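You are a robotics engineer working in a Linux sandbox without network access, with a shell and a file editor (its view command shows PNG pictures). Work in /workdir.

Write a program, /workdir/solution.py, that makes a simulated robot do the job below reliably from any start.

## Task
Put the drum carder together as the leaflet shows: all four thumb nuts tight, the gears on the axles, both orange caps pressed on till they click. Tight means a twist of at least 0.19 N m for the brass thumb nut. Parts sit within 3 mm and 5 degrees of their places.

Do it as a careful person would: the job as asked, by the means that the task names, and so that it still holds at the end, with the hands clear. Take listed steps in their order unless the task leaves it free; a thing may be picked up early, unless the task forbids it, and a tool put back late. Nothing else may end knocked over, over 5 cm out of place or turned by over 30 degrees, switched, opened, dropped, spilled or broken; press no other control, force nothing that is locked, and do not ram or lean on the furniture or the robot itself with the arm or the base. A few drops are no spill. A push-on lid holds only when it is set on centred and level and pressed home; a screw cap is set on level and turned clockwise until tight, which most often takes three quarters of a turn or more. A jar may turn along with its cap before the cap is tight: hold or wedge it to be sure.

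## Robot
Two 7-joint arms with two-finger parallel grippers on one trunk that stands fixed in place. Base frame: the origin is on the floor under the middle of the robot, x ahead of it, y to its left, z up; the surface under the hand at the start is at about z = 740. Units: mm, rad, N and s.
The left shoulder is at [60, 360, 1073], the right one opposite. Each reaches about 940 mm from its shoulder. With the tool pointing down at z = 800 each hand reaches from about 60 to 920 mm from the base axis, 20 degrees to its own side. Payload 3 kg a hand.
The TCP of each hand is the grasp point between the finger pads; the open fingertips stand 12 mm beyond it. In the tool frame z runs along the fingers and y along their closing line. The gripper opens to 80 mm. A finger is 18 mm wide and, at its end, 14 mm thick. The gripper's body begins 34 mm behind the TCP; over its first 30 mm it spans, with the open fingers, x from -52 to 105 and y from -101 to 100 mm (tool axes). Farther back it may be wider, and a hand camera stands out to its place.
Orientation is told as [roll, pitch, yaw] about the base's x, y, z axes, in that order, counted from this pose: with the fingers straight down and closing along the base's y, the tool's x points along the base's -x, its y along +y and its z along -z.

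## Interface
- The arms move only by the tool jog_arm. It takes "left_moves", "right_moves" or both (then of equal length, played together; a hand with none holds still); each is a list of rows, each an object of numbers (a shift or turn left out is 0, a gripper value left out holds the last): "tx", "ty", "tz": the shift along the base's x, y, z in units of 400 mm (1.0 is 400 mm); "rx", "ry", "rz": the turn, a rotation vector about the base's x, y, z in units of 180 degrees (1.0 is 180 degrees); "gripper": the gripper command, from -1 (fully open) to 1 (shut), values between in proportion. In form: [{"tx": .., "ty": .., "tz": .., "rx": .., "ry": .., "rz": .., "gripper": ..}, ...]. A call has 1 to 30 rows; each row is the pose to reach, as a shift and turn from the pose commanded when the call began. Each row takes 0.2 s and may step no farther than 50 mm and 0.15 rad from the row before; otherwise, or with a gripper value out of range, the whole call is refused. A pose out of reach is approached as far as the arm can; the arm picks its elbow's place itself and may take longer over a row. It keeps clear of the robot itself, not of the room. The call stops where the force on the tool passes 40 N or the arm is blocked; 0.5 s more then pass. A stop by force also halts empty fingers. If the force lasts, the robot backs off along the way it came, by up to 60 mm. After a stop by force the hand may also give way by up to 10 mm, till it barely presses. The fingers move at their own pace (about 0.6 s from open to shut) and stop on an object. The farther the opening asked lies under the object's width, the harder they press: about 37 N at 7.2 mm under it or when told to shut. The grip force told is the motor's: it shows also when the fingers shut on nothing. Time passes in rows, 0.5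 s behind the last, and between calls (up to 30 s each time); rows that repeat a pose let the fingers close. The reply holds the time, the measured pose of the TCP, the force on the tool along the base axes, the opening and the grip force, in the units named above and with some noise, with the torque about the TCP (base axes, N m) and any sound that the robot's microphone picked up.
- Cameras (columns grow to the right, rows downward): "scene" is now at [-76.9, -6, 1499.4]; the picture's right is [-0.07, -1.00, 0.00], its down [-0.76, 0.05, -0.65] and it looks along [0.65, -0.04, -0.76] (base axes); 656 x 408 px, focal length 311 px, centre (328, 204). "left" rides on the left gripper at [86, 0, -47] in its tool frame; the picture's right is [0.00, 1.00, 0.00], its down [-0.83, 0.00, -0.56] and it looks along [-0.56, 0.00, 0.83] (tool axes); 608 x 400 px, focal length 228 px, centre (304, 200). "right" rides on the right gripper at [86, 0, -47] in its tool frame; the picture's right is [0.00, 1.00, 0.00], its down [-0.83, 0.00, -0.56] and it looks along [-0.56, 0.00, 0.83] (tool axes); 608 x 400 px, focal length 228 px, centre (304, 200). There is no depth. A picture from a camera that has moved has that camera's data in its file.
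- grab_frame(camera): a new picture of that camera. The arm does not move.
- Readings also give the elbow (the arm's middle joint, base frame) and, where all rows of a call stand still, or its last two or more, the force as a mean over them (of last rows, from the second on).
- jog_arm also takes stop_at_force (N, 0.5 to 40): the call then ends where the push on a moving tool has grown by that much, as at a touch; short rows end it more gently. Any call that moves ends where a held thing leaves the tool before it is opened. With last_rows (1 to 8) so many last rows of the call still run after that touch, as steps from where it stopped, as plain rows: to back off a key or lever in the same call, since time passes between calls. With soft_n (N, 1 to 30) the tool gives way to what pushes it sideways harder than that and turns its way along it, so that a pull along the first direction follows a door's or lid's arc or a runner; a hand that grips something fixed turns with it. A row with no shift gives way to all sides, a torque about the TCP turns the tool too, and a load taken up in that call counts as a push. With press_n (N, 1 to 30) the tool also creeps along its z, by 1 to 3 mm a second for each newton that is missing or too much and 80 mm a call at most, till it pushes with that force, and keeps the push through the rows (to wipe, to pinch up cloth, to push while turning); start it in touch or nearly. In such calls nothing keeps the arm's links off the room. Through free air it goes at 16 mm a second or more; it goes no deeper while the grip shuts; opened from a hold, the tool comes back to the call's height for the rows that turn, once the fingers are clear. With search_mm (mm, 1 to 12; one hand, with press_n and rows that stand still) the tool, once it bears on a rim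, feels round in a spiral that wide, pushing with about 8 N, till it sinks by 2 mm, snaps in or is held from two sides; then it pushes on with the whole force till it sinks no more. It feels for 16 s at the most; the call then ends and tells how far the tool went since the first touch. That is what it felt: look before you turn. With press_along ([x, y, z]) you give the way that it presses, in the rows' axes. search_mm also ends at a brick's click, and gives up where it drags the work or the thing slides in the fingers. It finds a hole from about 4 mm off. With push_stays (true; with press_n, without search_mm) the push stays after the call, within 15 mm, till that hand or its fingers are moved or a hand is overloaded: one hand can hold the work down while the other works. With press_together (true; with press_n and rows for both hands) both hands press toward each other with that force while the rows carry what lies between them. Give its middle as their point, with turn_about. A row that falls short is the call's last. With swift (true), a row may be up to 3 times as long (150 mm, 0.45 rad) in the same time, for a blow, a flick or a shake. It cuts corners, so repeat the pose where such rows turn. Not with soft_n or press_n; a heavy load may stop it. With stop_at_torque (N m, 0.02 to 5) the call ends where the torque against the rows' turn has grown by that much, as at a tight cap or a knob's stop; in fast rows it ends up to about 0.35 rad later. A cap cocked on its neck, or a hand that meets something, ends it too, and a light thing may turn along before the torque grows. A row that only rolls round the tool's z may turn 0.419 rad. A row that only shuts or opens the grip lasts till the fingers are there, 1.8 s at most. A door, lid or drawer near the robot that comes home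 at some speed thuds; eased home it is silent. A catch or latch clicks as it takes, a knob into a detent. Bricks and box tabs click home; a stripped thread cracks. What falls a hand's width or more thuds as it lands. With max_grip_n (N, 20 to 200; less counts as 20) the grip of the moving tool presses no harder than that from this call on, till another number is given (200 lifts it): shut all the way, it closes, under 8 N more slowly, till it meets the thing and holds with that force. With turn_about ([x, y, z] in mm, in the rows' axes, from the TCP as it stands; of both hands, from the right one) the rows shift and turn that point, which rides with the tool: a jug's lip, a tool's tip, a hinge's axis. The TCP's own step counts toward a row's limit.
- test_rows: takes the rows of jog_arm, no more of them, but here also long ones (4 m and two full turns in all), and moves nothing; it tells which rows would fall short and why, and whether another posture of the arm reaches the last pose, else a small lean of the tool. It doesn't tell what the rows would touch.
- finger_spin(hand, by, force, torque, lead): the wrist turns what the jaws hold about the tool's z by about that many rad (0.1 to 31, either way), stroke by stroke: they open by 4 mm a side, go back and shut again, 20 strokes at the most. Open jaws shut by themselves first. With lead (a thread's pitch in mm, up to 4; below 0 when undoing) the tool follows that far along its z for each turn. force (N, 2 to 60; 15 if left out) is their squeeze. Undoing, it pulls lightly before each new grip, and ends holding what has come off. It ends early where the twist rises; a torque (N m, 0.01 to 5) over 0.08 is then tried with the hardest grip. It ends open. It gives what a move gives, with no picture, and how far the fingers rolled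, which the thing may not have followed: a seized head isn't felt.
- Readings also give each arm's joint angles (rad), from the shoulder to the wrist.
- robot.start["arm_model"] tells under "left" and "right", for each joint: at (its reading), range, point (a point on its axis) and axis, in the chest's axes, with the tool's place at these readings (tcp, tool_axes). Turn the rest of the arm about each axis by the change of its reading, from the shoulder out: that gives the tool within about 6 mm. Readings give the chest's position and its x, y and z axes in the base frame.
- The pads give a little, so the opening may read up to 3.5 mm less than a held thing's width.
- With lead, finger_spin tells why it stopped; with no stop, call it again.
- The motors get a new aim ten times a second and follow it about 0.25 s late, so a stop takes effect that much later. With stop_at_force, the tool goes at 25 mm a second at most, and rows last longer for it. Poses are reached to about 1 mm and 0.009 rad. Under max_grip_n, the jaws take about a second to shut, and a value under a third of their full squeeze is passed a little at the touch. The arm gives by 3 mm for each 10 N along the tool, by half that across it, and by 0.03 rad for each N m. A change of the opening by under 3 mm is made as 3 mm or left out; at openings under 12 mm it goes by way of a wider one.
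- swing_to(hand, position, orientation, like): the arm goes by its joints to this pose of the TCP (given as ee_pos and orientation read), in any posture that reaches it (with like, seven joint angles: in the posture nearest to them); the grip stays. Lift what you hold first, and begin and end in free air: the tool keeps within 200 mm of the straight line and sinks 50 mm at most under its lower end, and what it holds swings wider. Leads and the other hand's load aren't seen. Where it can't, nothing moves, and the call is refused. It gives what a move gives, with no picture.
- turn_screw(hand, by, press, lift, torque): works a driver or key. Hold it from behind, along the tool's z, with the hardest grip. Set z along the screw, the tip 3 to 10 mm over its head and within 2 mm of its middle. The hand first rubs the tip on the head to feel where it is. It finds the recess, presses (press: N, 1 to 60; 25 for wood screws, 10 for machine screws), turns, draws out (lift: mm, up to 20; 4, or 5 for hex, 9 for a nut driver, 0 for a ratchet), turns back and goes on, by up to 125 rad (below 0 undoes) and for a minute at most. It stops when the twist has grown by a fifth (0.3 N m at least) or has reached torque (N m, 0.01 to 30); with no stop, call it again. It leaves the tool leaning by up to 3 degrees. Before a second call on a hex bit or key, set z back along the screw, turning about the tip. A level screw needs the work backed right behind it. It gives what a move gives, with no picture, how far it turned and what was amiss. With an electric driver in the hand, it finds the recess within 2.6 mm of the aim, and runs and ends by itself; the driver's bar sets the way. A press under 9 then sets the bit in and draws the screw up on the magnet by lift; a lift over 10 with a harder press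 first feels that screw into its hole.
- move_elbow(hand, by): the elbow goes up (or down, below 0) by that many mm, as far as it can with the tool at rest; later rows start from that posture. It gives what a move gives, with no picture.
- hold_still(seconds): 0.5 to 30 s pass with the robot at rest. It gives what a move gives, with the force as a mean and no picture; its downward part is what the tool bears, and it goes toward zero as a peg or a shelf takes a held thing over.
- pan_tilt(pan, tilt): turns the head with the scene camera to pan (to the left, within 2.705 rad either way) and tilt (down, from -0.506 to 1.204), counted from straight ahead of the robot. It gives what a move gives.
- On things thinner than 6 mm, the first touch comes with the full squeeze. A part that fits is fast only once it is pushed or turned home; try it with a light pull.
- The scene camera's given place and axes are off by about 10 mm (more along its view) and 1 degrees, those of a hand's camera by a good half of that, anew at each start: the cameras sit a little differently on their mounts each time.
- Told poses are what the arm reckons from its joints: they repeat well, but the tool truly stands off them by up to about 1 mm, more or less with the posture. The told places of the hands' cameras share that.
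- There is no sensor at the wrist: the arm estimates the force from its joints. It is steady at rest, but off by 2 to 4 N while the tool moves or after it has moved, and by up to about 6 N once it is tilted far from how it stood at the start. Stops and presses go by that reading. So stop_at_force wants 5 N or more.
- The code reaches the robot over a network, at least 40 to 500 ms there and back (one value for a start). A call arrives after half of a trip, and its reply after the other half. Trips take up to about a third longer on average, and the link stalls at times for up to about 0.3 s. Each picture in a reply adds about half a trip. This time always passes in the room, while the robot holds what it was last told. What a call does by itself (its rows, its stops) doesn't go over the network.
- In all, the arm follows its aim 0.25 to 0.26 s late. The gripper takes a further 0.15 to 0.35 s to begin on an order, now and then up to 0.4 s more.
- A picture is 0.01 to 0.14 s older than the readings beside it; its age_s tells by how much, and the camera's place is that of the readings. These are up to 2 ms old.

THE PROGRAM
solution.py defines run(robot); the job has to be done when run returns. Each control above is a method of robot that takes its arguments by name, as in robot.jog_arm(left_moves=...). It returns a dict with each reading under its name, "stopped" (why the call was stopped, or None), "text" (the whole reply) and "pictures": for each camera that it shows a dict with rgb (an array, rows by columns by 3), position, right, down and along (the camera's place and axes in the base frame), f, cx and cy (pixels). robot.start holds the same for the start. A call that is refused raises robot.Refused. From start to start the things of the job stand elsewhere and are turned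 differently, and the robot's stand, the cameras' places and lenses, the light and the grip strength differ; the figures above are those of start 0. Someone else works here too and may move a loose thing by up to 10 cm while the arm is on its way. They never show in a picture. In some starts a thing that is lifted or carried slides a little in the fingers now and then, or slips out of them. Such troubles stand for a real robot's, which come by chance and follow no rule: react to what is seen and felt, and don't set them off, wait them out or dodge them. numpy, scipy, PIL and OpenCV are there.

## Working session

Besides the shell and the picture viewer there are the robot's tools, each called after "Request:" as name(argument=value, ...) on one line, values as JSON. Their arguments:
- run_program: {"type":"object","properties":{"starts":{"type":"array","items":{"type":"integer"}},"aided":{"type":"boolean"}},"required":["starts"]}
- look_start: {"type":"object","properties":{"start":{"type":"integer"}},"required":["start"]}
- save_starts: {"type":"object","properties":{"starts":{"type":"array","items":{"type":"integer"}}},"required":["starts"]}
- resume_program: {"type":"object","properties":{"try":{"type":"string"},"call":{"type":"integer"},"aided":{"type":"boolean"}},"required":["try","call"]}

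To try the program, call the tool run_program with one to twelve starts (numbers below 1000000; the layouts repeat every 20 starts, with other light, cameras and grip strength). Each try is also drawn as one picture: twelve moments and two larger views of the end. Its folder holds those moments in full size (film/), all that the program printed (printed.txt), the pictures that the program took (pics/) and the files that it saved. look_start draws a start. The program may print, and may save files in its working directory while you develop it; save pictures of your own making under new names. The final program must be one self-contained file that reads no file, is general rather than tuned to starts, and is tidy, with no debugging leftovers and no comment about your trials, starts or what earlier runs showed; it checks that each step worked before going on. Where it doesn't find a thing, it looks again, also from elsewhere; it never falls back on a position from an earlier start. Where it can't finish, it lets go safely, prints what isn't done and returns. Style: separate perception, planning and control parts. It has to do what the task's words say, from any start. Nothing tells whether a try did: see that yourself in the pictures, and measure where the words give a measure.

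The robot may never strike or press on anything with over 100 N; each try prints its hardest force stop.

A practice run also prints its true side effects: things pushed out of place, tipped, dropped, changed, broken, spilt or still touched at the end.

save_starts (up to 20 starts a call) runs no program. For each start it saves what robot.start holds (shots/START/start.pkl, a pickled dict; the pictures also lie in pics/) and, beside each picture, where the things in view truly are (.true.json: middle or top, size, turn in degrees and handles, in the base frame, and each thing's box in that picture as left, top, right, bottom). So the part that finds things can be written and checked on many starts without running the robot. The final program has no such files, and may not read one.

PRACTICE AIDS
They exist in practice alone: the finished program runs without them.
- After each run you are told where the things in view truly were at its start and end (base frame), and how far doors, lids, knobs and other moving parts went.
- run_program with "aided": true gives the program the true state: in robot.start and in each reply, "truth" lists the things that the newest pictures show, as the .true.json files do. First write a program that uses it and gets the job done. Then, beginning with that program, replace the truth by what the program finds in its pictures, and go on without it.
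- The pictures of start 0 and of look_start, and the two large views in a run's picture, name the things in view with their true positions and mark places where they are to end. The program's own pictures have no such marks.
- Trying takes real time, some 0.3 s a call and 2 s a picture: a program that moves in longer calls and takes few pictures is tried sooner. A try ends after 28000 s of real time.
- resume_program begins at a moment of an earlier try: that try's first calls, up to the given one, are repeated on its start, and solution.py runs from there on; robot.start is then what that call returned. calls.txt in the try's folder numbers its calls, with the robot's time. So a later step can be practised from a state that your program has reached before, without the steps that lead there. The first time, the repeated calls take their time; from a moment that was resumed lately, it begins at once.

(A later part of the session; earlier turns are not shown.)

```bash
cd /workdir; cat dev/src/f_reach.py dev/src/g_planner.py
```

```text
# =====================================================================================
# Planning: what an arm can reach, and how it gets there
# =====================================================================================

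TOOL_DOWN = np.diag([-1.0, 1.0, -1.0])


def downward(position, yaw=0.0, pitch=0.0):
    """A tool pose with the fingers down. A pitch above zero raises the camera's side."""
    return pose(position) @ turn(EZ, yaw) @ turn(EY, pitch) @ pose(rotation=TOOL_DOWN)


def lean_and_yaw(T):
    """A tool's orientation as a turn about the upright and a lean (rotation vector) after it."""
    upright = aligned(T, EZ, -EZ)
    return twist_between(upright, T)[3:], heading(-upright[:3, 0])


def paced(start, poses, step, radians=0.14):
    """The way from start through the poses, cut into equal rows of at most step mm and so many radians."""
    poses = [start] + list(poses)
    twists = [twist_between(a, b) for a, b in zip(poses, poses[1:])]
    lengths = [max(np.linalg.norm(t[:3]) / step, np.linalg.norm(t[3:]) / radians, 1e-6) for t in twists]
    marks = np.r_[0, np.cumsum(lengths)]
    rows = []
    for mark in np.linspace(0, marks[-1], int(np.ceil(marks[-1])) + 1)[1:]:
        k = min(np.searchsorted(marks, mark) - 1, len(twists) - 1)
        rows.append(twisted(poses[k], twists[k] * (mark - marks[k]) / lengths[k]))
    return rows


class Reach:
    """An arm's posture for a tool pose, reckoned from its links with the elbow up."""
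    SLACK = 32.0

    def __init__(self, model, chest):
        points, axes = apply(chest, model["point"]), np.array(model["axis"]) @ chest[:3, :3].T
        tool = chest @ pose(model["tcp"], nearest_rotation(np.array(model["tool_axes"]).T))
        self.shoulder, elbow, wrist = points[0], points[3], points[4]
        self.upper, self.fore = np.linalg.norm(elbow - self.shoulder), np.linalg.norm(wrist - elbow)
        x, y, z = apply(inverse(tool), wrist)
        self.aside, self.behind = np.hypot(x, y), -z
        self.crook = np.radians(min(angle(axes[4], wrist - elbow), angle(-axes[4], wrist - elbow)))
        self.sense = np.sign(axes[6] @ tool[:3, 2])
        self.roll_zero = model["at"][6] + self.sense * np.arctan2(y, x)
        self.roll_range = np.array(model["range"][6])
        self.longest = self.upper + self.fore - self.SLACK

    def posture(self, poses):
        """The span from shoulder to wrist, the wrist's bend and the last joint's angle."""
        poses = np.asarray(poses)
        axis = poses[..., :3, 2]
        heel = poses[..., :3, 3] - self.behind * axis
        forearm, outward = unit(heel - self.shoulder), unit((heel - self.shoulder) * [1, 1, 0])
        for _ in range(4):
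            pointer = forearm + 0.3 * outward
            inward = -unit(pointer - axis * (pointer * axis).sum(-1, keepdims=True))
            line = heel + self.aside * inward - self.shoulder
            span, along = np.linalg.norm(line, axis=-1), unit(line)
            above = unit(EZ - along * along[..., 2:])
            slope = self.crook + np.arccos(np.clip(
                (span ** 2 + self.fore ** 2 - self.upper ** 2) / (2 * span * self.fore), -1, 1))
            forearm = along * np.cos(slope)[..., None] - above * np.sin(slope)[..., None]
        roll = self.roll_zero - self.sense * np.arctan2(
            (inward * poses[..., :3, 1]).sum(-1), (inward * poses[..., :3, 0]).sum(-1))
        middle = self.roll_range.mean()
        bend = np.arctan2(-(forearm * inward).sum(-1), (forearm * axis).sum(-1))
        return span, bend, middle + np.radians(wrap(np.degrees(roll - middle)))

    def strain(self, poses):
        """Zero for easy poses, growing toward the arm's limits, and infinite beyond them."""
        span, bend, roll = self.posture(poses)
        spare = np.ptp(self.roll_range) / 2 - np.abs(roll - self.roll_range.mean())
        room = np.stack([(self.longest - span) / 50, (span - 250) / 60, (bend + 0.1) / 0.6,
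                         (2.6 - bend) / 0.6, (spare - 0.15) / 0.5])
        return np.where(room.min(0) < 0, np.inf, (np.clip(1 - room, 0, 1) ** 2).sum(0))

    def drawn_in(self, T):
        """The pose, moved level toward the shoulder as far as the arm needs."""
        inward = unit((self.shoulder - T[:3, 3]) * [1, 1, 0])
        for _ in range(40):
            if self.posture(T)[0] < self.longest - 3:
                break
            T = moved(T, 4 * inward)
        return T

    def sweep(self, start, end):
        """Poses along the straight way, turning in the sense that the last joint allows."""
        (lean0, yaw0), (lean1, yaw1) = lean_and_yaw(start), lean_and_yaw(end)
        bearings = [heading(T[:3, 3] - self.shoulder) for T in (start, end)]
        rolled = np.degrees(self.posture(end)[2] - self.posture(start)[2])
        expected = wrap(bearings[1] - bearings[0]) - self.sense * rolled
        turned = expected + wrap(yaw1 - yaw0 - expected)
        count = int(max(1, gap(start, end)[0] / 30, abs(turned) / 12, np.linalg.norm(lean1 - lean0) / 0.2) + 0.99)
        return [twisted(downward(start[:3, 3] + t * (end[:3, 3] - start[:3, 3]), yaw0 + t * turned),
                        np.r_[0, 0, 0, lean0 + t * (lean1 - lean0)])
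                for t in np.arange(1, count + 1) / count]


# =====================================================================================
# Planning: which hand takes which part, how it holds it, and which way it goes
# =====================================================================================

STEEPEST_LEAN = 62.0
LET_GO_GAP = 4.0
LEAST_ROOM = 0.9
BACKSTOP_OPENING, BACKSTOP_Y, BACKSTOP_PLACES = 56.0, 50.7, (-12, 0, 12)
SPIN_HEIGHT, SPIN_OPENING = 13.0, 38.0
SPARE_SPOTS = list(itertools.product(range(-245, 250, 35), range(-250, -90, 30)))
ELBOW_ROOM = Shape([Rod(2, 108, (45, 150))], grain=100.0)
FRAME_BUILT = Shape.joined([(kind.shape, np.array(seat)) for kind in STEPS[:STEPS.index(NUT) + 1] for seat in kind.seats])


def other(side):
    return "right" if side == "left" else "left"


def backed(T, distance):
    """The tool drawn back along its own axis."""
    return T @ shift(z=-distance)


def raised(T, height):
    return moved(T, EZ * height)


class Obstacles:
    """What a hand and its load have to keep clear of."""
    FAR = 30.0

    def __init__(self, scene, *without, racks=True, foreseen=False):
        """With foreseen, the carder counts as built up to its nuts."""
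        *slabs, the_racks = scene.fixtures()
        things = scene.things(*without) + [the_racks] * racks + [(FRAME_BUILT, scene.carder)] * foreseen
        self.cloud = np.vstack([apply(T, shape.points) for shape, T in things])
        self.slabs = [(shape, inverse(T)) for shape, T in slabs]

    def room_from_things(self, shape, T):
        local = apply(inverse(T), self.cloud)
        near = local[((local > shape.low - self.FAR) & (local < shape.high + self.FAR)).all(1)]
        return min(self.FAR, shape.distance(near).min()) if len(near) else self.FAR

    def room(self, shape, T):
        """A light touch on the board or the table does no harm, so these count 2 mm farther off."""
        *grounds, leaflet = (slab.distance(apply(back @ T, shape.points)).min() for slab, back in self.slabs)
        return min(self.room_from_things(shape, T), leaflet, min(grounds) + 2 * (min(grounds) > LEAST_ROOM))

    def room_for_hand(self, poses, width, load=None, enough=-np.inf):
        """The least room along the poses. The palm, being far from the TCP, counts 2 mm thicker."""
        least = self.FAR
        for T in poses:
            least = min(least, self.room(finger_shape(round(width)), T), self.room(PALM, T) - 2,
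                        self.room(load[0], T @ load[1]) if load else least)
            if least < enough:
                break
        return least


def hands_apart(A, B):
    """Whether the wrists behind two tools keep the distance that the robot asks for."""
    return np.linalg.norm(backed(np.asarray(A), 210)[..., :3, 3] - backed(B, 210)[:3, 3], axis=-1) > 221


def route(reach, start, end, obstacles, width, load, other_tool):
    """Legs from start to end (up, across and down), as low as is safe, or None."""
    near = gap(start, end)[0] < 110 and gap(start, end)[1] < 25
    lowest = min(start[2, 3], end[2, 3])
    for height, detour in sorted(itertools.product(range(0, 330, 30), (0, 90, 180)), key=sum):
        a, b = (T if T[2, 3] >= lowest + height else reach.drawn_in(raised(T, lowest + height - T[2, 3])) for T in (start, end))
        across = reach.sweep(a, b)
        if detour:
            bulge = np.sin(np.pi * np.arange(1, len(across) + 1) / len(across))
            across = [moved(T, detour * k * unit((reach.shoulder - T[:3, 3]) * [1, 0, 0])) for T, k in zip(across, bulge)]
        across = [reach.drawn_in(T) for T in across[:-1]] + [b]
        margin = 7 if near else 16
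        if (np.isfinite(reach.strain(across[:-1] + [end])).all() and hands_apart(across, other_tool).all()
                and obstacles.room_for_hand([a] + paced(a, across, 20, 0.1), width, load, margin) >= margin
                and obstacles.room_for_hand(paced(b, [end], 15), width, load, 1) >= 1):
            return [[a], across, [end]]
    return None


def outlooks(reach, T, obstacles, width, load=None, heights=(35, 75, 120)):
    """Up to three poses about T, with the same orientation, that are safe to look from."""
    toward_camera, aside = (unit(T[:3, k] * [1, 1, 0]) for k in (0, 1))
    found = []
    for offsets in ([45 * aside, 30 * aside - 35 * toward_camera], [-45 * aside, -30 * aside - 35 * toward_camera],
                    [35 * toward_camera, -40 * toward_camera]):
        for height, offset in itertools.product(heights, offsets):
            place = reach.drawn_in(moved(T, offset + height * EZ))
            if np.isfinite(reach.strain(place)) and obstacles.room_for_hand([place], width, load) >= 12:
                found.append(place)
                break
    return found


def viewpoints(reach, point, obstacles):
    """Poses from which a hand's camera sees the table about a point from several sides."""
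    found = []
    for turned in (-110, -55, 0, 55, 110):
        yaw = heading(point - reach.shoulder) + turned
        for height in (170, 220, 270):
            place = reach.drawn_in(downward(np.r_[point[:2], TABLE_Z + height] - 60 * turn(EZ, yaw)[:3, 0], yaw))
            if np.isfinite(reach.strain(place)) and obstacles.room_for_hand([place], 80) >= 25:
                found.append(place)
                break
    return found


@dataclass(eq=False)
class Hold:
    """The tool's pose in a part's frame."""
    tool: np.ndarray
    width: float
    cost: float = 0.0


@functools.lru_cache(None)
def holds_of(kind):
    holds = []
    for point, closing, width, drawback in kind.pinches:
        square = np.cross(closing, EY if abs(closing[1]) < 0.5 else EX)
        for degrees, depth in itertools.product(range(0, 360, 5), (3, 6, 8.5)):
            z = apply(turn(closing, degrees), unit(square))
            tools = [pose(np.array(point) - depth * z, np.column_stack([np.cross(y, z), y, z])) for y in (closing, -closing)]
            if closing is kind.axis and angle(z, -np.array(point)) > 1:
                continue
            points = apply(inverse(tools[0]), kind.shape.points)
            if PALM.distance(points).min() > 2 and finger_shape(round(width + 1)).distance(points).min() > 0:
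                holds += [Hold(tool, width, drawback + (depth - 3) / 15) for tool in tools]
    return holds


@dataclass(eq=False)
class Goal:
    """Where a part is to be put: a seat in the carder, or a spot on the board."""
    frame: np.ndarray           # the carder's or the board's pose
    place: np.ndarray           # the part's pose in that frame
    entry: float                # how far from there it first meets anything
    way: tuple = UP
    seat: tuple = None
    early: float = 0.0
    backed_up: bool = False     # whether the other hand has to stand behind the carder
    cost: float = 0.0

    @property
    def outward(self):
        return self.frame[:3, :3] @ self.way

    def pose(self, out=0.0):
        """The part's pose in the base frame while it is still so far out."""
        return moved(self.frame @ self.place, out * self.outward)


@dataclass(eq=False)
class Pick:
    part: Part
    pose: np.ndarray
    opening: float


@dataclass(eq=False)
class Put:
    goal: Goal
    short: float                # how far before the goal the fingers have to let go
    backstop: float = None      # where along the carder the other hand stands behind it


@dataclass(eq=False)
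class Plan:
    side: str
    hold: Hold
    pick: Pick
    put: Put


def backstop_pose(carder, x, distance=0.0):
    return carder @ downward((x, BACKSTOP_Y + distance, 76), -90)


def crowding(room):
    return 1.5 * (max(0.0, 4.5 - room) / 3.5) ** 2 if room >= LEAST_ROOM else np.inf


def cheapest(own, tables, examiners, allowance=0.25, patience=2500):
    """The row, with a column out of each table, at which the costs add up to the least.

    The tables hold lower bounds. Examining a cell tells its further cost and a result, and is done
    only for cells that promise to gain more than the allowance. Returns the row and the results."""
    tables, results = [table + allowance for table in tables], [{} for _ in tables]
    totals = own + sum(table.min(1) for table in tables)
    for spent in range(2 * patience):
        row = totals.argmin()
        if not np.isfinite(totals[row]):
            break
        cells = [(row, table[row].argmin()) for table in tables]
        unknown = [k for k, cell in enumerate(cells) if cell not in results[k]]
        if not unknown:
            return row, [known[cell] for known, cell in zip(results, cells)]
        k = unknown[0]
        extra, results[k][cells[k]] = examiners[k](*cells[k])
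        tables[k][cells[k]] += extra - allowance - 20 * spent / patience
        totals[row] = own[row] + sum(table[row].min() for table in tables)
    return None, None


class Planner:
    def __init__(self, scene, reaches):
        self.scene, self.reaches, self.failures = scene, reaches, []

    def seat_goals(self, kind):
        """The free seats for a kind of part, each way round that it fits."""
        return [Goal(self.scene.carder, T, kind.entry - kind.thread, kind.way, seat, kind.early, kind.way == FRONT,
                     min(2.0, (gap(np.eye(4), way_round)[1] / 60) ** 2))
                for seat in self.scene.free_seats(kind) for way_round in [np.eye(4), *kind.turns]
                for T in kind.spun(pose(np.array(seat) + kind.thread * np.array(kind.way)) @ way_round)]

    def home_goal(self, part, seat, out):
        """The seat of a part that is already half on."""
        kind = part.kind
        place = pose(np.array(seat) + kind.thread * np.array(kind.way), (inverse(self.scene.carder) @ part.pose)[:3, :3])
        return Goal(self.scene.carder, place, out - kind.thread - 10, kind.way, seat, backed_up=kind is CAP)

    def spare_goals(self, part):
        """Places where a part can be set down, to be taken anew: its racks, and free spots on the board."""
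        kind, board = part.kind, self.scene.board
        parts, around = Obstacles(self.scene, part, racks=False), Obstacles(self.scene, part, foreseen=kind is NUT)
        places = [T for T in kind.racks if parts.room_from_things(kind.shape, board @ T) > 5]
        for (x, y), yaw in itertools.product(SPARE_SPOTS, (0,) if kind.axis is EZ else (0, 45, -45, 90) if kind.stands else ()):
            T = shift(x, y, -kind.shape.low[2]) @ turn(EZ, yaw)
            if around.room_from_things(kind.shape, board @ T) > 18 and self.scene.on_even_ground(kind.shape, board @ T):
                places.append(T)

        holds, seats = holds_of(kind)[::5], self.seat_goals(kind)
        puts = {side: self.put_efforts(side, holds, seats).min(1) for side in self.reaches}

        def onward_cost(T):
            sources = [(part, P) for P in kind.spun(board @ T)[::6]]
            return (min((self.pick_efforts(side, holds, sources).min(1) + puts[side]).min() for side in self.reaches)
                    + (around.room_from_things(ELBOW_ROOM, board @ shift(*T[:2, 3])) < 0))

        places = [(min(9.0, onward_cost(T)), T) for T in places if part.pose is None or not kind.alike(board @ T, part.pose)]
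        return [Goal(board, T, 10, cost=cost) for cost, place in sorted(places, key=lambda place: place[0])[:12]
                for T in kind.spun(place)]

    def hemmed_in(self, part):
        """Whether a hand from above will find no room at a part once the carder stands."""
        around = Obstacles(self.scene, foreseen=True)
        return not any(around.room_for_hand([downward(part.pose[:3, 3] + 15 * EZ, yaw)], 42) > 5 for yaw in range(0, 360, 15))

    def effort(self, side, tools, offsets):
        """What it costs an arm to stand at each of the poses and to move off by the offsets."""
        lean, cant = np.degrees(np.arccos(np.clip([-tools[..., 2, 2], tools[..., 2, 1]], -1, 1)))
        cost = np.where(lean < STEEPEST_LEAN, (lean / 45) ** 2 + np.abs(cant - 90) / 15, np.inf)
        off, fair = tools.copy(), np.isfinite(cost)
        off[..., :3, 3] += offsets
        cost[fair] += sum(self.reaches[side].strain(T[fair]) for T in (tools, off)) / 2
        for failed_side, failed in self.failures:
            if failed_side == side:
                cost += 1.0 * (np.abs((tools - failed) * [1, 1, 1, 0.02]).max((-1, -2)) < 0.4)
        return cost

    def pick_efforts(self, side, holds, sources):
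        tools = np.array([T for _, T in sources]) @ np.array([hold.tool for hold in holds])[:, None]
        half_span = np.array([hold.width for hold in holds])[:, None] / 2 + 18
        tip = tools[..., 2, 3] + 12 * tools[..., 2, 2] - 9 * np.abs(tools[..., 2, 0]) - half_span * np.abs(tools[..., 2, 1])
        ground = np.array([self.scene.ground_under(part.kind.shape, T) for part, T in sources])
        return np.where(tip > ground + LEAST_ROOM, self.effort(side, tools, 60 * EZ), np.inf)

    def backstops(self, side):
        """The places at which the other hand can stand behind the carder, with its poses there."""
        poses = {x: backstop_pose(self.scene.carder, x) for x in BACKSTOP_PLACES}
        return {x: T for x, T in poses.items() if np.isfinite(self.reaches[other(side)].strain([T, raised(T, 50)])).all()}

    def put_efforts(self, side, holds, goals):
        tools = np.array([hold.tool for hold in holds])[:, None]
        cost = self.effort(side, np.array([goal.pose() for goal in goals]) @ tools,
                           np.array([goal.outward * (goal.entry + 10) for goal in goals]))
        if goals[0].backed_up:
            nearest = np.array([goal.pose(goal.early / 2) for goal in goals]) @ tools
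            cost[~np.any([hands_apart(nearest, T) for T in self.backstops(side).values()] + [cost < 0], 0)] = np.inf
        return cost + [goal.cost for goal in goals]

    def examine_pick(self, part, part_pose, hold, lifted):
        tool, options = part_pose @ hold.tool, []
        for finger_gap, drawback in ((8, 0.0), (4.5, 0.5)):
            opening = min(80.0, hold.width + 2 * finger_gap)
            room = self.obstacles().room_for_hand([backed(tool, d) for d in (0, 10, 25, 50)], opening, enough=LEAST_ROOM)
            options.append((drawback + crowding(room), opening))
            if room > 4.5:
                break
        cost, opening = min(options)
        if lifted and np.isfinite(cost):
            cost += 0 if self.obstacles(part).room_for_hand([raised(tool, d) for d in (12, 30, 60)], hold.width) > LEAST_ROOM else np.inf
        return cost, Pick(part, part_pose, opening)

    def examine_put(self, side, part, goal, hold):
        around = self.obstacles(part, foreseen=part.kind is NUT and goal.seat is None)
        places = sorted(self.backstops(side).items(), key=lambda item: abs(item[0] - goal.place[0, 3])) if goal.backed_up else []
        for short in np.arange(0, goal.early + 1, 2.0):
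            tool = goal.pose(short) @ hold.tool
            backstop = next((x for x, T in places if hands_apart(tool, T)), None)
            if backstop is not None or not goal.backed_up:
                room = around.room_for_hand([backed(tool, d) for d in (0, 10, 25, 50)], hold.width + 2 * LET_GO_GAP, enough=LEAST_ROOM)
                if room >= (LEAST_ROOM if short + 2 > goal.early else 2.0):
                    way_in = [goal.pose(d) @ hold.tool for d in np.linspace(short, goal.entry + 10, 6)]
                    room = min(room, around.room_for_hand(way_in, hold.width, enough=LEAST_ROOM))
                    return short / 15 + crowding(room), Put(goal, short, backstop)
        return np.inf, None

    def transfer(self, parts, goals, lifted=True):
        """The cheapest plan that takes one of the parts to one of the goals, or None."""
        if not parts or not goals:
            return None
        self.obstacles = functools.lru_cache(None)(functools.partial(Obstacles, self.scene))
        kind, holds = parts[0].kind, holds_of(parts[0].kind)
        sources = [(part, T) for part in parts for T in (kind.spun(part.pose) if lifted else [part.pose])]
        if not lifted:
            holds = [replace(hold, tool=inverse(parts[0].pose) @ T @ hold.tool) for hold in holds for T in kind.spun(parts[0].pose)]
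        rows = list(itertools.product(self.reaches, holds))
        row, found = cheapest(
            np.array([hold.cost for _, hold in rows]),
            [np.vstack([self.pick_efforts(side, holds, sources) for side in self.reaches]),
             np.vstack([self.put_efforts(side, holds, goals) for side in self.reaches])],
            [lambda row, k: self.examine_pick(*sources[k], rows[row][1], lifted),
             lambda row, k: self.examine_put(rows[row][0], parts[0], goals[k], rows[row][1])])
        return found and Plan(*rows[row], *found)

    def placing(self, side, part, hold, goals):
        """The cheapest way to put a part that is already held on one of the goals, or None."""
        if not goals:
            return None
        self.obstacles = functools.lru_cache(None)(functools.partial(Obstacles, self.scene))
        _, found = cheapest(np.zeros(1), [self.put_efforts(side, [hold], goals)],
                            [lambda _, k: self.examine_put(side, part, goals[k], hold)])
        return found and found[0]

    def spinning(self, seat):
        """The hand and the pose with which to screw down the nut at a seat, or None."""
        around = Obstacles(self.scene, *[part for part in self.scene.loose(NUT) if self.scene.half_on(part)])
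        options = []
        for side, yaw in itertools.product(self.reaches, range(0, 360, 15)):
            stroke = np.array([self.scene.carder @ downward(seat + SPIN_HEIGHT * EZ, yaw + more) for more in (-30, 0, 30)])
            cost = self.effort(side, stroke, 50 * EZ).sum()
            if np.isfinite(cost):
                options.append((cost + crowding(around.room_for_hand(stroke, SPIN_OPENING)), side, stroke[1]))
        cost, side, tool = min(options, key=lambda option: option[0], default=(np.inf, None, None))
        return (side, tool) if np.isfinite(cost) else None
```

```bash
cd /workdir; cat dev/src/h_control.py dev/src/i_skills.py
```

```text
# =====================================================================================
# Control: one arm with its gripper and camera
# =====================================================================================

class Setback(Exception):
    """A step did not work out. The job goes on from what a new look shows."""


class Link:
    """The robot, its latest readings and the number of clicks that it has heard."""

    def __init__(self, robot):
        self.robot, self.state, self.clicks = robot, robot.start, 0

    def act(self, control, **arguments):
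        """Calls a control. Returns why it stopped early, or None."""
        try:
            self.state = getattr(self.robot, control)(**arguments)
        except self.robot.Refused as refusal:
            raise Setback(f"{control} was refused: {refusal}") from None
        self.clicks += bool(re.search(r"heard:.*(snap|click)", self.state["text"]))
        return self.state["stopped"]


def as_rows(origin, poses, width=None):
    rows = []
    for T in poses:
        twist = twist_between(origin, T) / np.r_[400, 400, 400, np.pi, np.pi, np.pi]
        rows.append(dict(zip(("tx", "ty", "tz", "rx", "ry", "rz"), map(float, twist))))
        if width is not None:
            rows[-1]["gripper"] = float(np.clip(1 - width / 40, -1, 1))
    return rows


@dataclass(eq=False)
class Load:
    """A part in the fingers. Its poses are in the tool frame."""
    part: Part
    pose: np.ndarray
    width: float
    seen: Fit = None            # what the camera made of it when it lay at that pose

    @property
    def hold(self):
        return Hold(inverse(self.pose), self.width)


class Arm:
    ROWS_PER_CALL = 22

    def __init__(self, link, side):
        self.link, self.side, self.camera, self.load = link, side, Camera(), None
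        chest = pose(link.state["chest position"], nearest_rotation(np.array(link.state["chest axes"]).T))
        self.reach = Reach(link.state["arm_model"][side], chest)
        self.easy_posture = list(self.reading("joint angles"))
        self.aim = self.tool

    def reading(self, name):
        return self.link.state[f"{self.side}_{name}"]

    @property
    def tool(self):
        return pose(self.reading("ee_pos"), Rotation.from_euler("xyz", self.reading("orientation")).as_matrix() @ TOOL_DOWN)

    @property
    def width(self):
        return self.reading("width")

    @property
    def force(self):
        return np.array(self.reading("force"), float)

    @property
    def burden(self):
        """The held part's shape and its pose in the tool frame, or None."""
        return self.load and (self.load.part.kind.shape, self.load.pose)

    def is_at(self, T):
        distance, degrees = gap(T, self.tool)
        return distance < 6 and degrees < 3

    def move(self, *poses, step=45.0, rest=1, width=None, **options):
        """Goes through the poses. Returns why the arm stopped on the way, or None."""
        rows, stopped = paced(self.aim, poses, step), None
        while rows and not stopped:
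            part, rows = rows[:self.ROWS_PER_CALL], rows[self.ROWS_PER_CALL:]
            moves = as_rows(self.aim, part + part[-1:] * (0 if rows else rest), width)
            stopped = self.link.act("jog_arm", **{f"{self.side}_moves": moves}, **options)
            self.aim = self.tool if stopped or "press_n" in options or gap(part[-1], self.tool)[0] > 12 else part[-1]
        self.notice_loss()
        return stopped

    def notice_loss(self):
        if self.load and self.width < self.load.width / 2:
            part, self.load = self.load.part, None
            part.last_seen = self.tool[:3, 3]
            raise Setback(f"the {part.kind.name} slipped out of the fingers")

    def go(self, *poses, **options):
        """A move that has to arrive."""
        stopped = self.move(*poses, **options)
        if stopped or not self.is_at(poses[-1]):
            self.aim = self.tool
            raise Setback(stopped or f"the {self.side} hand fell short")

    def swing(self, T):
        """Goes to a pose in free air by the joints, ending in a posture with the elbow up."""
        orientation = Rotation.from_matrix(T[:3, :3] @ TOOL_DOWN).as_euler("xyz")
        self.link.act("swing_to", hand=self.side, position=T[:3, 3].tolist(), orientation=orientation.tolist(),
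                      like=self.easy_posture)
        self.aim = T if self.is_at(T) else self.tool

    def grip(self, width):
        self.move(self.aim, width=width)

    def feel_in(self, direction, force):
        """Presses along a direction and feels round in a spiral till the held part sinks in."""
        self.move(self.aim, rest=2, press_n=force, search_mm=3, press_along=direction.tolist())

    def spin(self, torque):
        """Screws down what lies between the fingers. Returns whether it has met that torque."""
        stopped = self.link.act("finger_spin", hand=self.side, by=31, lead=1, torque=torque)
        self.aim = self.tool
        return "rose to the torque" in (stopped or "")

    def look(self):
        view = View(self.link.robot.grab_frame(camera=self.side)["pictures"][self.side], self.camera, self.width)
        if self.load:
            view.carried = [(self.load.part.kind.shape, view.tool @ self.load.pose)]
        return view


# =====================================================================================
# Control: the skills that the job is made of
# =====================================================================================

# Where the left hand looks from at first: x, y, yaw and pitch. The right hand does the mirror image.
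SURVEY = [(380, 380, -10, 20), (520, 300, -60, 15), (600, 160, -130, 10), (500, 60, -175, 0),
          (470, -60, -90, 10), (380, 60, -15, 0), (480, 120, 50, 20), (470, 220, -20, 35)]
MIRROR = {"left": 1, "right": -1}
HIGH = 990.0                    # a height at which the hands are clear of everything on the table
STAND_OFF = 45.0
TOUCH_N, HARDEST_PUSH_N, NUT_TORQUE = 6.0, 35.0, 0.3


class Skills:
    def __init__(self, link, scene):
        self.link, self.scene = link, scene
        self.arms = {side: Arm(link, side) for side in MIRROR}

    # ---- getting about

    def fly(self, arm, end, width=None):
        """Goes to a high pose by a high way, by the joints if the straight way fails."""
        if arm.aim[2, 3] < HIGH - 20:
            arm.move(arm.reach.drawn_in(raised(arm.aim, HIGH - arm.aim[2, 3])))
        arm.move(*[arm.reach.drawn_in(T) for T in arm.reach.sweep(arm.aim, end)], width=width)
        if not arm.is_at(end):
            arm.swing(end)

    def travel(self, arm, end, width=None):
        """Goes to a pose in free air, keeping as low as the things on the way allow."""
        legs = route(arm.reach, arm.aim, end, Obstacles(self.scene), max(arm.width, width or 0), arm.burden,
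                     self.arms[other(arm.side)].tool)
        if legs is None:
            raise Setback(f"the {arm.side} hand has no safe way")
        up, across, down = legs
        if gap(arm.aim, up[0])[0] > 1:
            arm.go(*up)
        if not arm.move(*across, width=width) and not arm.is_at(across[-1]):
            arm.aim = arm.tool
            self.fly(arm, arm.reach.drawn_in(raised(end, max(0, HIGH - end[2, 3]))))
            arm.go(*across[-1:])
        if not arm.is_at(across[-1]):
            raise Setback(f"the {arm.side} hand was stopped on its way")
        if gap(arm.aim, end)[0] > 1:
            arm.go(*down, step=30)

    def park(self, arm):
        place = downward((360, 395 * MIRROR[arm.side], 1120))
        if not arm.is_at(place):
            self.fly(arm, place, width=None if arm.load else 80)

    def take_over(self, side):
        """The arm of that side, with the other one out of its way."""
        self.park(self.arms[other(side)])
        return self.arms[side]

    def withdraw(self, arm):
        arm.move(backed(arm.aim, 12), step=6, rest=0)
        arm.move(arm.reach.drawn_in(backed(arm.aim, STAND_OFF - 12)), step=20)

    # ---- looking

    def survey(self, side, offset=(0, 0, 0)):
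        arm, sign, views = self.take_over(side), MIRROR[side], []
        for x, y, yaw, pitch in SURVEY:
            self.fly(arm, arm.reach.drawn_in(moved(downward((x, sign * y, HIGH), sign * yaw, pitch), offset)), width=80)
            views.append(arm.look())
        return views

    def look_from(self, arm, poses, width=None):
        views = []
        for T in poses:
            self.travel(arm, T, width)
            views.append(arm.look())
        return views

    def look_about(self, arm, T, width=None, heights=(55, 90, 130)):
        """Pictures from two sides of a pose, the nearer side first."""
        poses = outlooks(arm.reach, T, Obstacles(self.scene), width or arm.width, arm.burden, heights)[:2]
        return self.look_from(arm, sorted(poses, key=lambda P: gap(P, arm.aim)[0]), width)

    def look_over(self, point):
        """Pictures of the table about a point, taken by the nearer hand."""
        arm = self.take_over(min(MIRROR, key=lambda side: np.linalg.norm(self.arms[side].reach.shoulder - point)))
        return self.look_from(arm, viewpoints(arm.reach, point, Obstacles(self.scene)), 80)

    def find_carder(self, views):
        """Measures the carder from the pictures. Returns whether it stands about where it stood."""
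        before = self.scene.carder
        if not self.scene.follow_carder(views):
            raise Setback("the carder is not made out")
        distance, degrees = gap(before, self.scene.carder)
        return distance < 6 and degrees < 3

    # ---- taking a part

    def take(self, arm, pick, hold):
        part = pick.part
        grasp = inverse(part.pose) @ pick.pose @ hold.tool
        views = self.look_about(arm, part.pose @ grasp, pick.opening)
        for last_look in (False, True):
            before = part.pose
            if last_look:
                views += self.look_from(arm, [backed(part.pose @ grasp, STAND_OFF)], pick.opening)
            if views and not (self.scene.follow(part, views) and part.kind.alike(before, part.pose, 6, 8)):
                raise Setback(f"the {part.kind.name} is not where it was")
        tool = part.pose @ grasp
        try:
            arm.go(backed(tool, STAND_OFF - 12), tool, step=5, stop_at_force=10)
            arm.grip(0)
            self.check_grip(arm, part, hold, inverse(grasp))
        except Setback:
            arm.grip(pick.opening)
            self.withdraw(arm)
            raise

    def check_grip(self, arm, part, hold, planned):
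        """Makes the part the arm's load if the opening and the camera agree that it is in the fingers."""
        if not -7 < arm.width - hold.width < 2.5:
            raise Setback(f"the fingers missed the {part.kind.name}")
        in_hand = twisted(planned, twist_between(planned, inverse(arm.tool) @ part.pose) * [1, 0, 1, 0, 1, 0])
        seen = seen_in_hand(part.kind.shape, [in_hand], [arm.look()])
        arm.load, part.pose = Load(part, in_hand, hold.width, seen), None

    def lift(self, arm):
        arm.go(raised(arm.aim, 20), step=7, rest=0)
        arm.go(arm.reach.drawn_in(raised(arm.aim, 40)), step=20)

    def check_load(self, arm, views):
        """Follows a part that slides in the fingers. Returns whether it lies about as it lay."""
        load = arm.load
        shape, before = load.part.kind.shape, load.seen
        seen = seen_in_hand(shape, [before.pose], views)
        if seen.score < before.score - 0.15:
            slides = itertools.product((-6, 0, 6), (-6, 0, 6, 12), (-20, -10, 0, 10, 20))
            starts = [shift(x, 0, z) @ turn(EY, degrees) @ before.pose for x, z, degrees in slides]
            seen = seen_in_hand(shape, [seen.pose, seen_in_hand(shape, starts, views[-1:]).pose], views)
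        slide = seen.pose @ inverse(before.pose)
        distance, degrees = gap(before.pose, seen.pose)
        if seen.score > SURE and (distance > 1.5 or degrees > 1.5):
            load.pose, load.seen = slide @ load.pose, seen
        return distance < 4 and degrees < 5

    # ---- putting a part on

    def size_up(self, arm, put):
        """Brings the load before its goal and measures both. Returns whether the plan still stands."""
        goal, load = put.goal, arm.load

        def hover():
            return goal.pose(goal.entry + 12) @ inverse(load.pose)

        lowest = apply(goal.pose(goal.entry + 12), load.part.kind.shape.points)[:, 2].min()
        clear = raised(hover(), max(0.0, self.scene.carder[2, 3] + STUD_TOP + 12 - lowest) if goal.seat else 20)
        views = self.look_about(arm, clear, heights=(15, 45, 80))
        for last_look in (False, True):
            if last_look:
                views += self.look_from(arm, [hover()])
            if views:
                steady = self.check_load(arm, views)
                for view in views:
                    view.carried = [(load.part.kind.shape, view.tool @ load.pose)]
                if goal.seat:
                    steady &= self.find_carder(views)
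                    goal.frame = self.scene.carder
                if not steady:
                    return False
        if goal.way == FRONT:
            goal.frame = goal.frame @ shift(x=self.scene.axle_shift(goal.seat, views))
        return True

    def still_out(self, arm, goal):
        """How far the load has yet to go."""
        return ((arm.tool @ arm.load.pose)[:3, 3] - goal.pose()[:3, 3]) @ goal.outward

    def line_up(self, arm, goal):
        """Creeps up to where the load meets the carder, making up for the arm's errors on the way."""
        arm.go(goal.pose(goal.entry + 8) @ inverse(arm.load.pose), step=4)
        for before, out in ((8, 5), (5, 2)):
            error = goal.pose(goal.entry + before)[:3, 3] - (arm.tool @ arm.load.pose)[:3, 3]
            arm.move(moved(arm.aim, 0.6 * error - (before - out) * goal.outward), step=2, rest=0)

    def slide_in(self, arm, put):
        """Slides the load in under a light touch, and feels for the way where it catches."""
        goal, light = put.goal, put.goal.way == FRONT
        for _ in range(4):
            to_go = self.still_out(arm, goal) - (put.short or -3)
            arm.move(moved(arm.aim, -to_go * goal.outward), step=3, stop_at_force=TOUCH_N)
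            if self.still_out(arm, goal) > put.short + 3.5:
                arm.feel_in(-goal.outward, 5 if light else 10)
            if self.still_out(arm, goal) < put.short + 3.5:
                return
        raise Setback(f"the {arm.load.part.kind.name} does not go on")

    def snap_on(self, arm, goal):
        """Pushes a cap on in small steps till it clicks."""
        clicks, unloaded = self.link.clicks, arm.force

        def push():
            return (arm.force - unloaded) @ goal.outward

        arm.move(moved(arm.aim, -(self.still_out(arm, goal) + 2) * goal.outward), step=2, stop_at_force=TOUCH_N)
        if self.still_out(arm, goal) > goal.entry - 4:
            arm.feel_in(-goal.outward, 5)
        while self.link.clicks == clicks and abs(push()) < HARDEST_PUSH_N and self.still_out(arm, goal) > -14:
            if arm.move(moved(arm.aim, -2 * goal.outward)):
                break
        arm.move(moved(arm.aim, 0.25 * abs(push()) * goal.outward))
        if self.link.clicks == clicks:
            raise Setback("the cap did not click")

    def let_go(self, arm):
        load, arm.load = arm.load, None
        load.part.pose = arm.tool @ load.pose
        arm.grip(load.width + 2 * LET_GO_GAP)
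        self.withdraw(arm)

    @contextlib.contextmanager
    def backstop(self, arm, x):
        """Stands a hand's fingers behind the rear rail for as long as the other one pushes."""
        if x is None:
            yield
            return
        measured = self.scene.carder
        try:
            above = [arm.reach.drawn_in(raised(backstop_pose(measured, x, 25), 65)), raised(backstop_pose(measured, x, 7), 50)]
            if not self.find_carder(self.look_from(arm, above, BACKSTOP_OPENING)):
                raise Setback("the carder was moved")
            arm.go(backstop_pose(self.scene.carder, x, 7), step=5, stop_at_force=10)
            arm.go(backstop_pose(self.scene.carder, x), step=2)
            yield
        finally:
            arm.move(moved(arm.aim, 7 * measured[:3, 1]), step=4, rest=0)
            arm.move(arm.reach.drawn_in(raised(arm.aim, 70)), step=20)
            self.park(arm)

    def put_on(self, arm, put):
        """Puts the load on its goal and lets go. If it does not go on, it is drawn off again."""
        goal = put.goal
        with self.backstop(self.arms[other(arm.side)], put.backstop):
            try:
                if self.still_out(arm, goal) > goal.entry + 4:
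                    self.line_up(arm, goal)
                if arm.load.part.kind is CAP and goal.seat:
                    self.snap_on(arm, goal)
                else:
                    self.slide_in(arm, put)
            except Setback:
                if arm.load:
                    arm.move(moved(arm.aim, (goal.entry + 12 - self.still_out(arm, goal)) * goal.outward), step=5)
                raise
            self.let_go(arm)

    def inspect(self, arm, part, goal):
        """Looks where a part has come to rest after it was let go."""
        released, part.last_seen = part.pose, part.pose[:3, 3]
        views = [arm.look()] + self.look_about(arm, arm.aim, heights=(15, 45, 80))
        if goal.seat is None:
            part.pose = goal.pose()
            self.scene.follow(part, views)
            return
        self.find_carder(views)
        released = self.scene.carder @ inverse(goal.frame) @ released
        goal.frame = self.scene.carder
        found, rating = self.scene.trace(part, [goal.pose(), released], views)
        if rating < CERTAIN:
            found, rating = self.scene.trace(part, [found] + [goal.pose(out) for out in np.arange(6, goal.entry, 6)], views)
        part.pose = found if rating > SURE else None

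    # ---- tightening a nut

    def tighten(self, arm, part, seat, tool):
        """Screws a nut down its stud. tool is where the hand stands when the nut is down."""
        local = inverse(self.scene.carder) @ tool
        views = self.look_about(arm, tool, SPIN_OPENING) + self.look_from(arm, [raised(tool, STAND_OFF)], SPIN_OPENING)
        if not self.find_carder(views):
            raise Setback("the carder was moved")
        tool, out = self.scene.carder @ local, self.scene.half_on(part)[1]
        try:
            arm.go(raised(tool, STAND_OFF - 10), raised(tool, max(0.0, out - 1)), step=5, stop_at_force=10)
            for _ in range(5):
                if arm.spin(NUT_TORQUE):
                    return
                arm.go(pose(np.r_[arm.aim[:2, 3], max(arm.aim[2, 3], tool[2, 3] + 1)], tool[:3, :3]), width=SPIN_OPENING)
            raise Setback("the nut does not come tight")
        finally:
            self.withdraw(arm)
```

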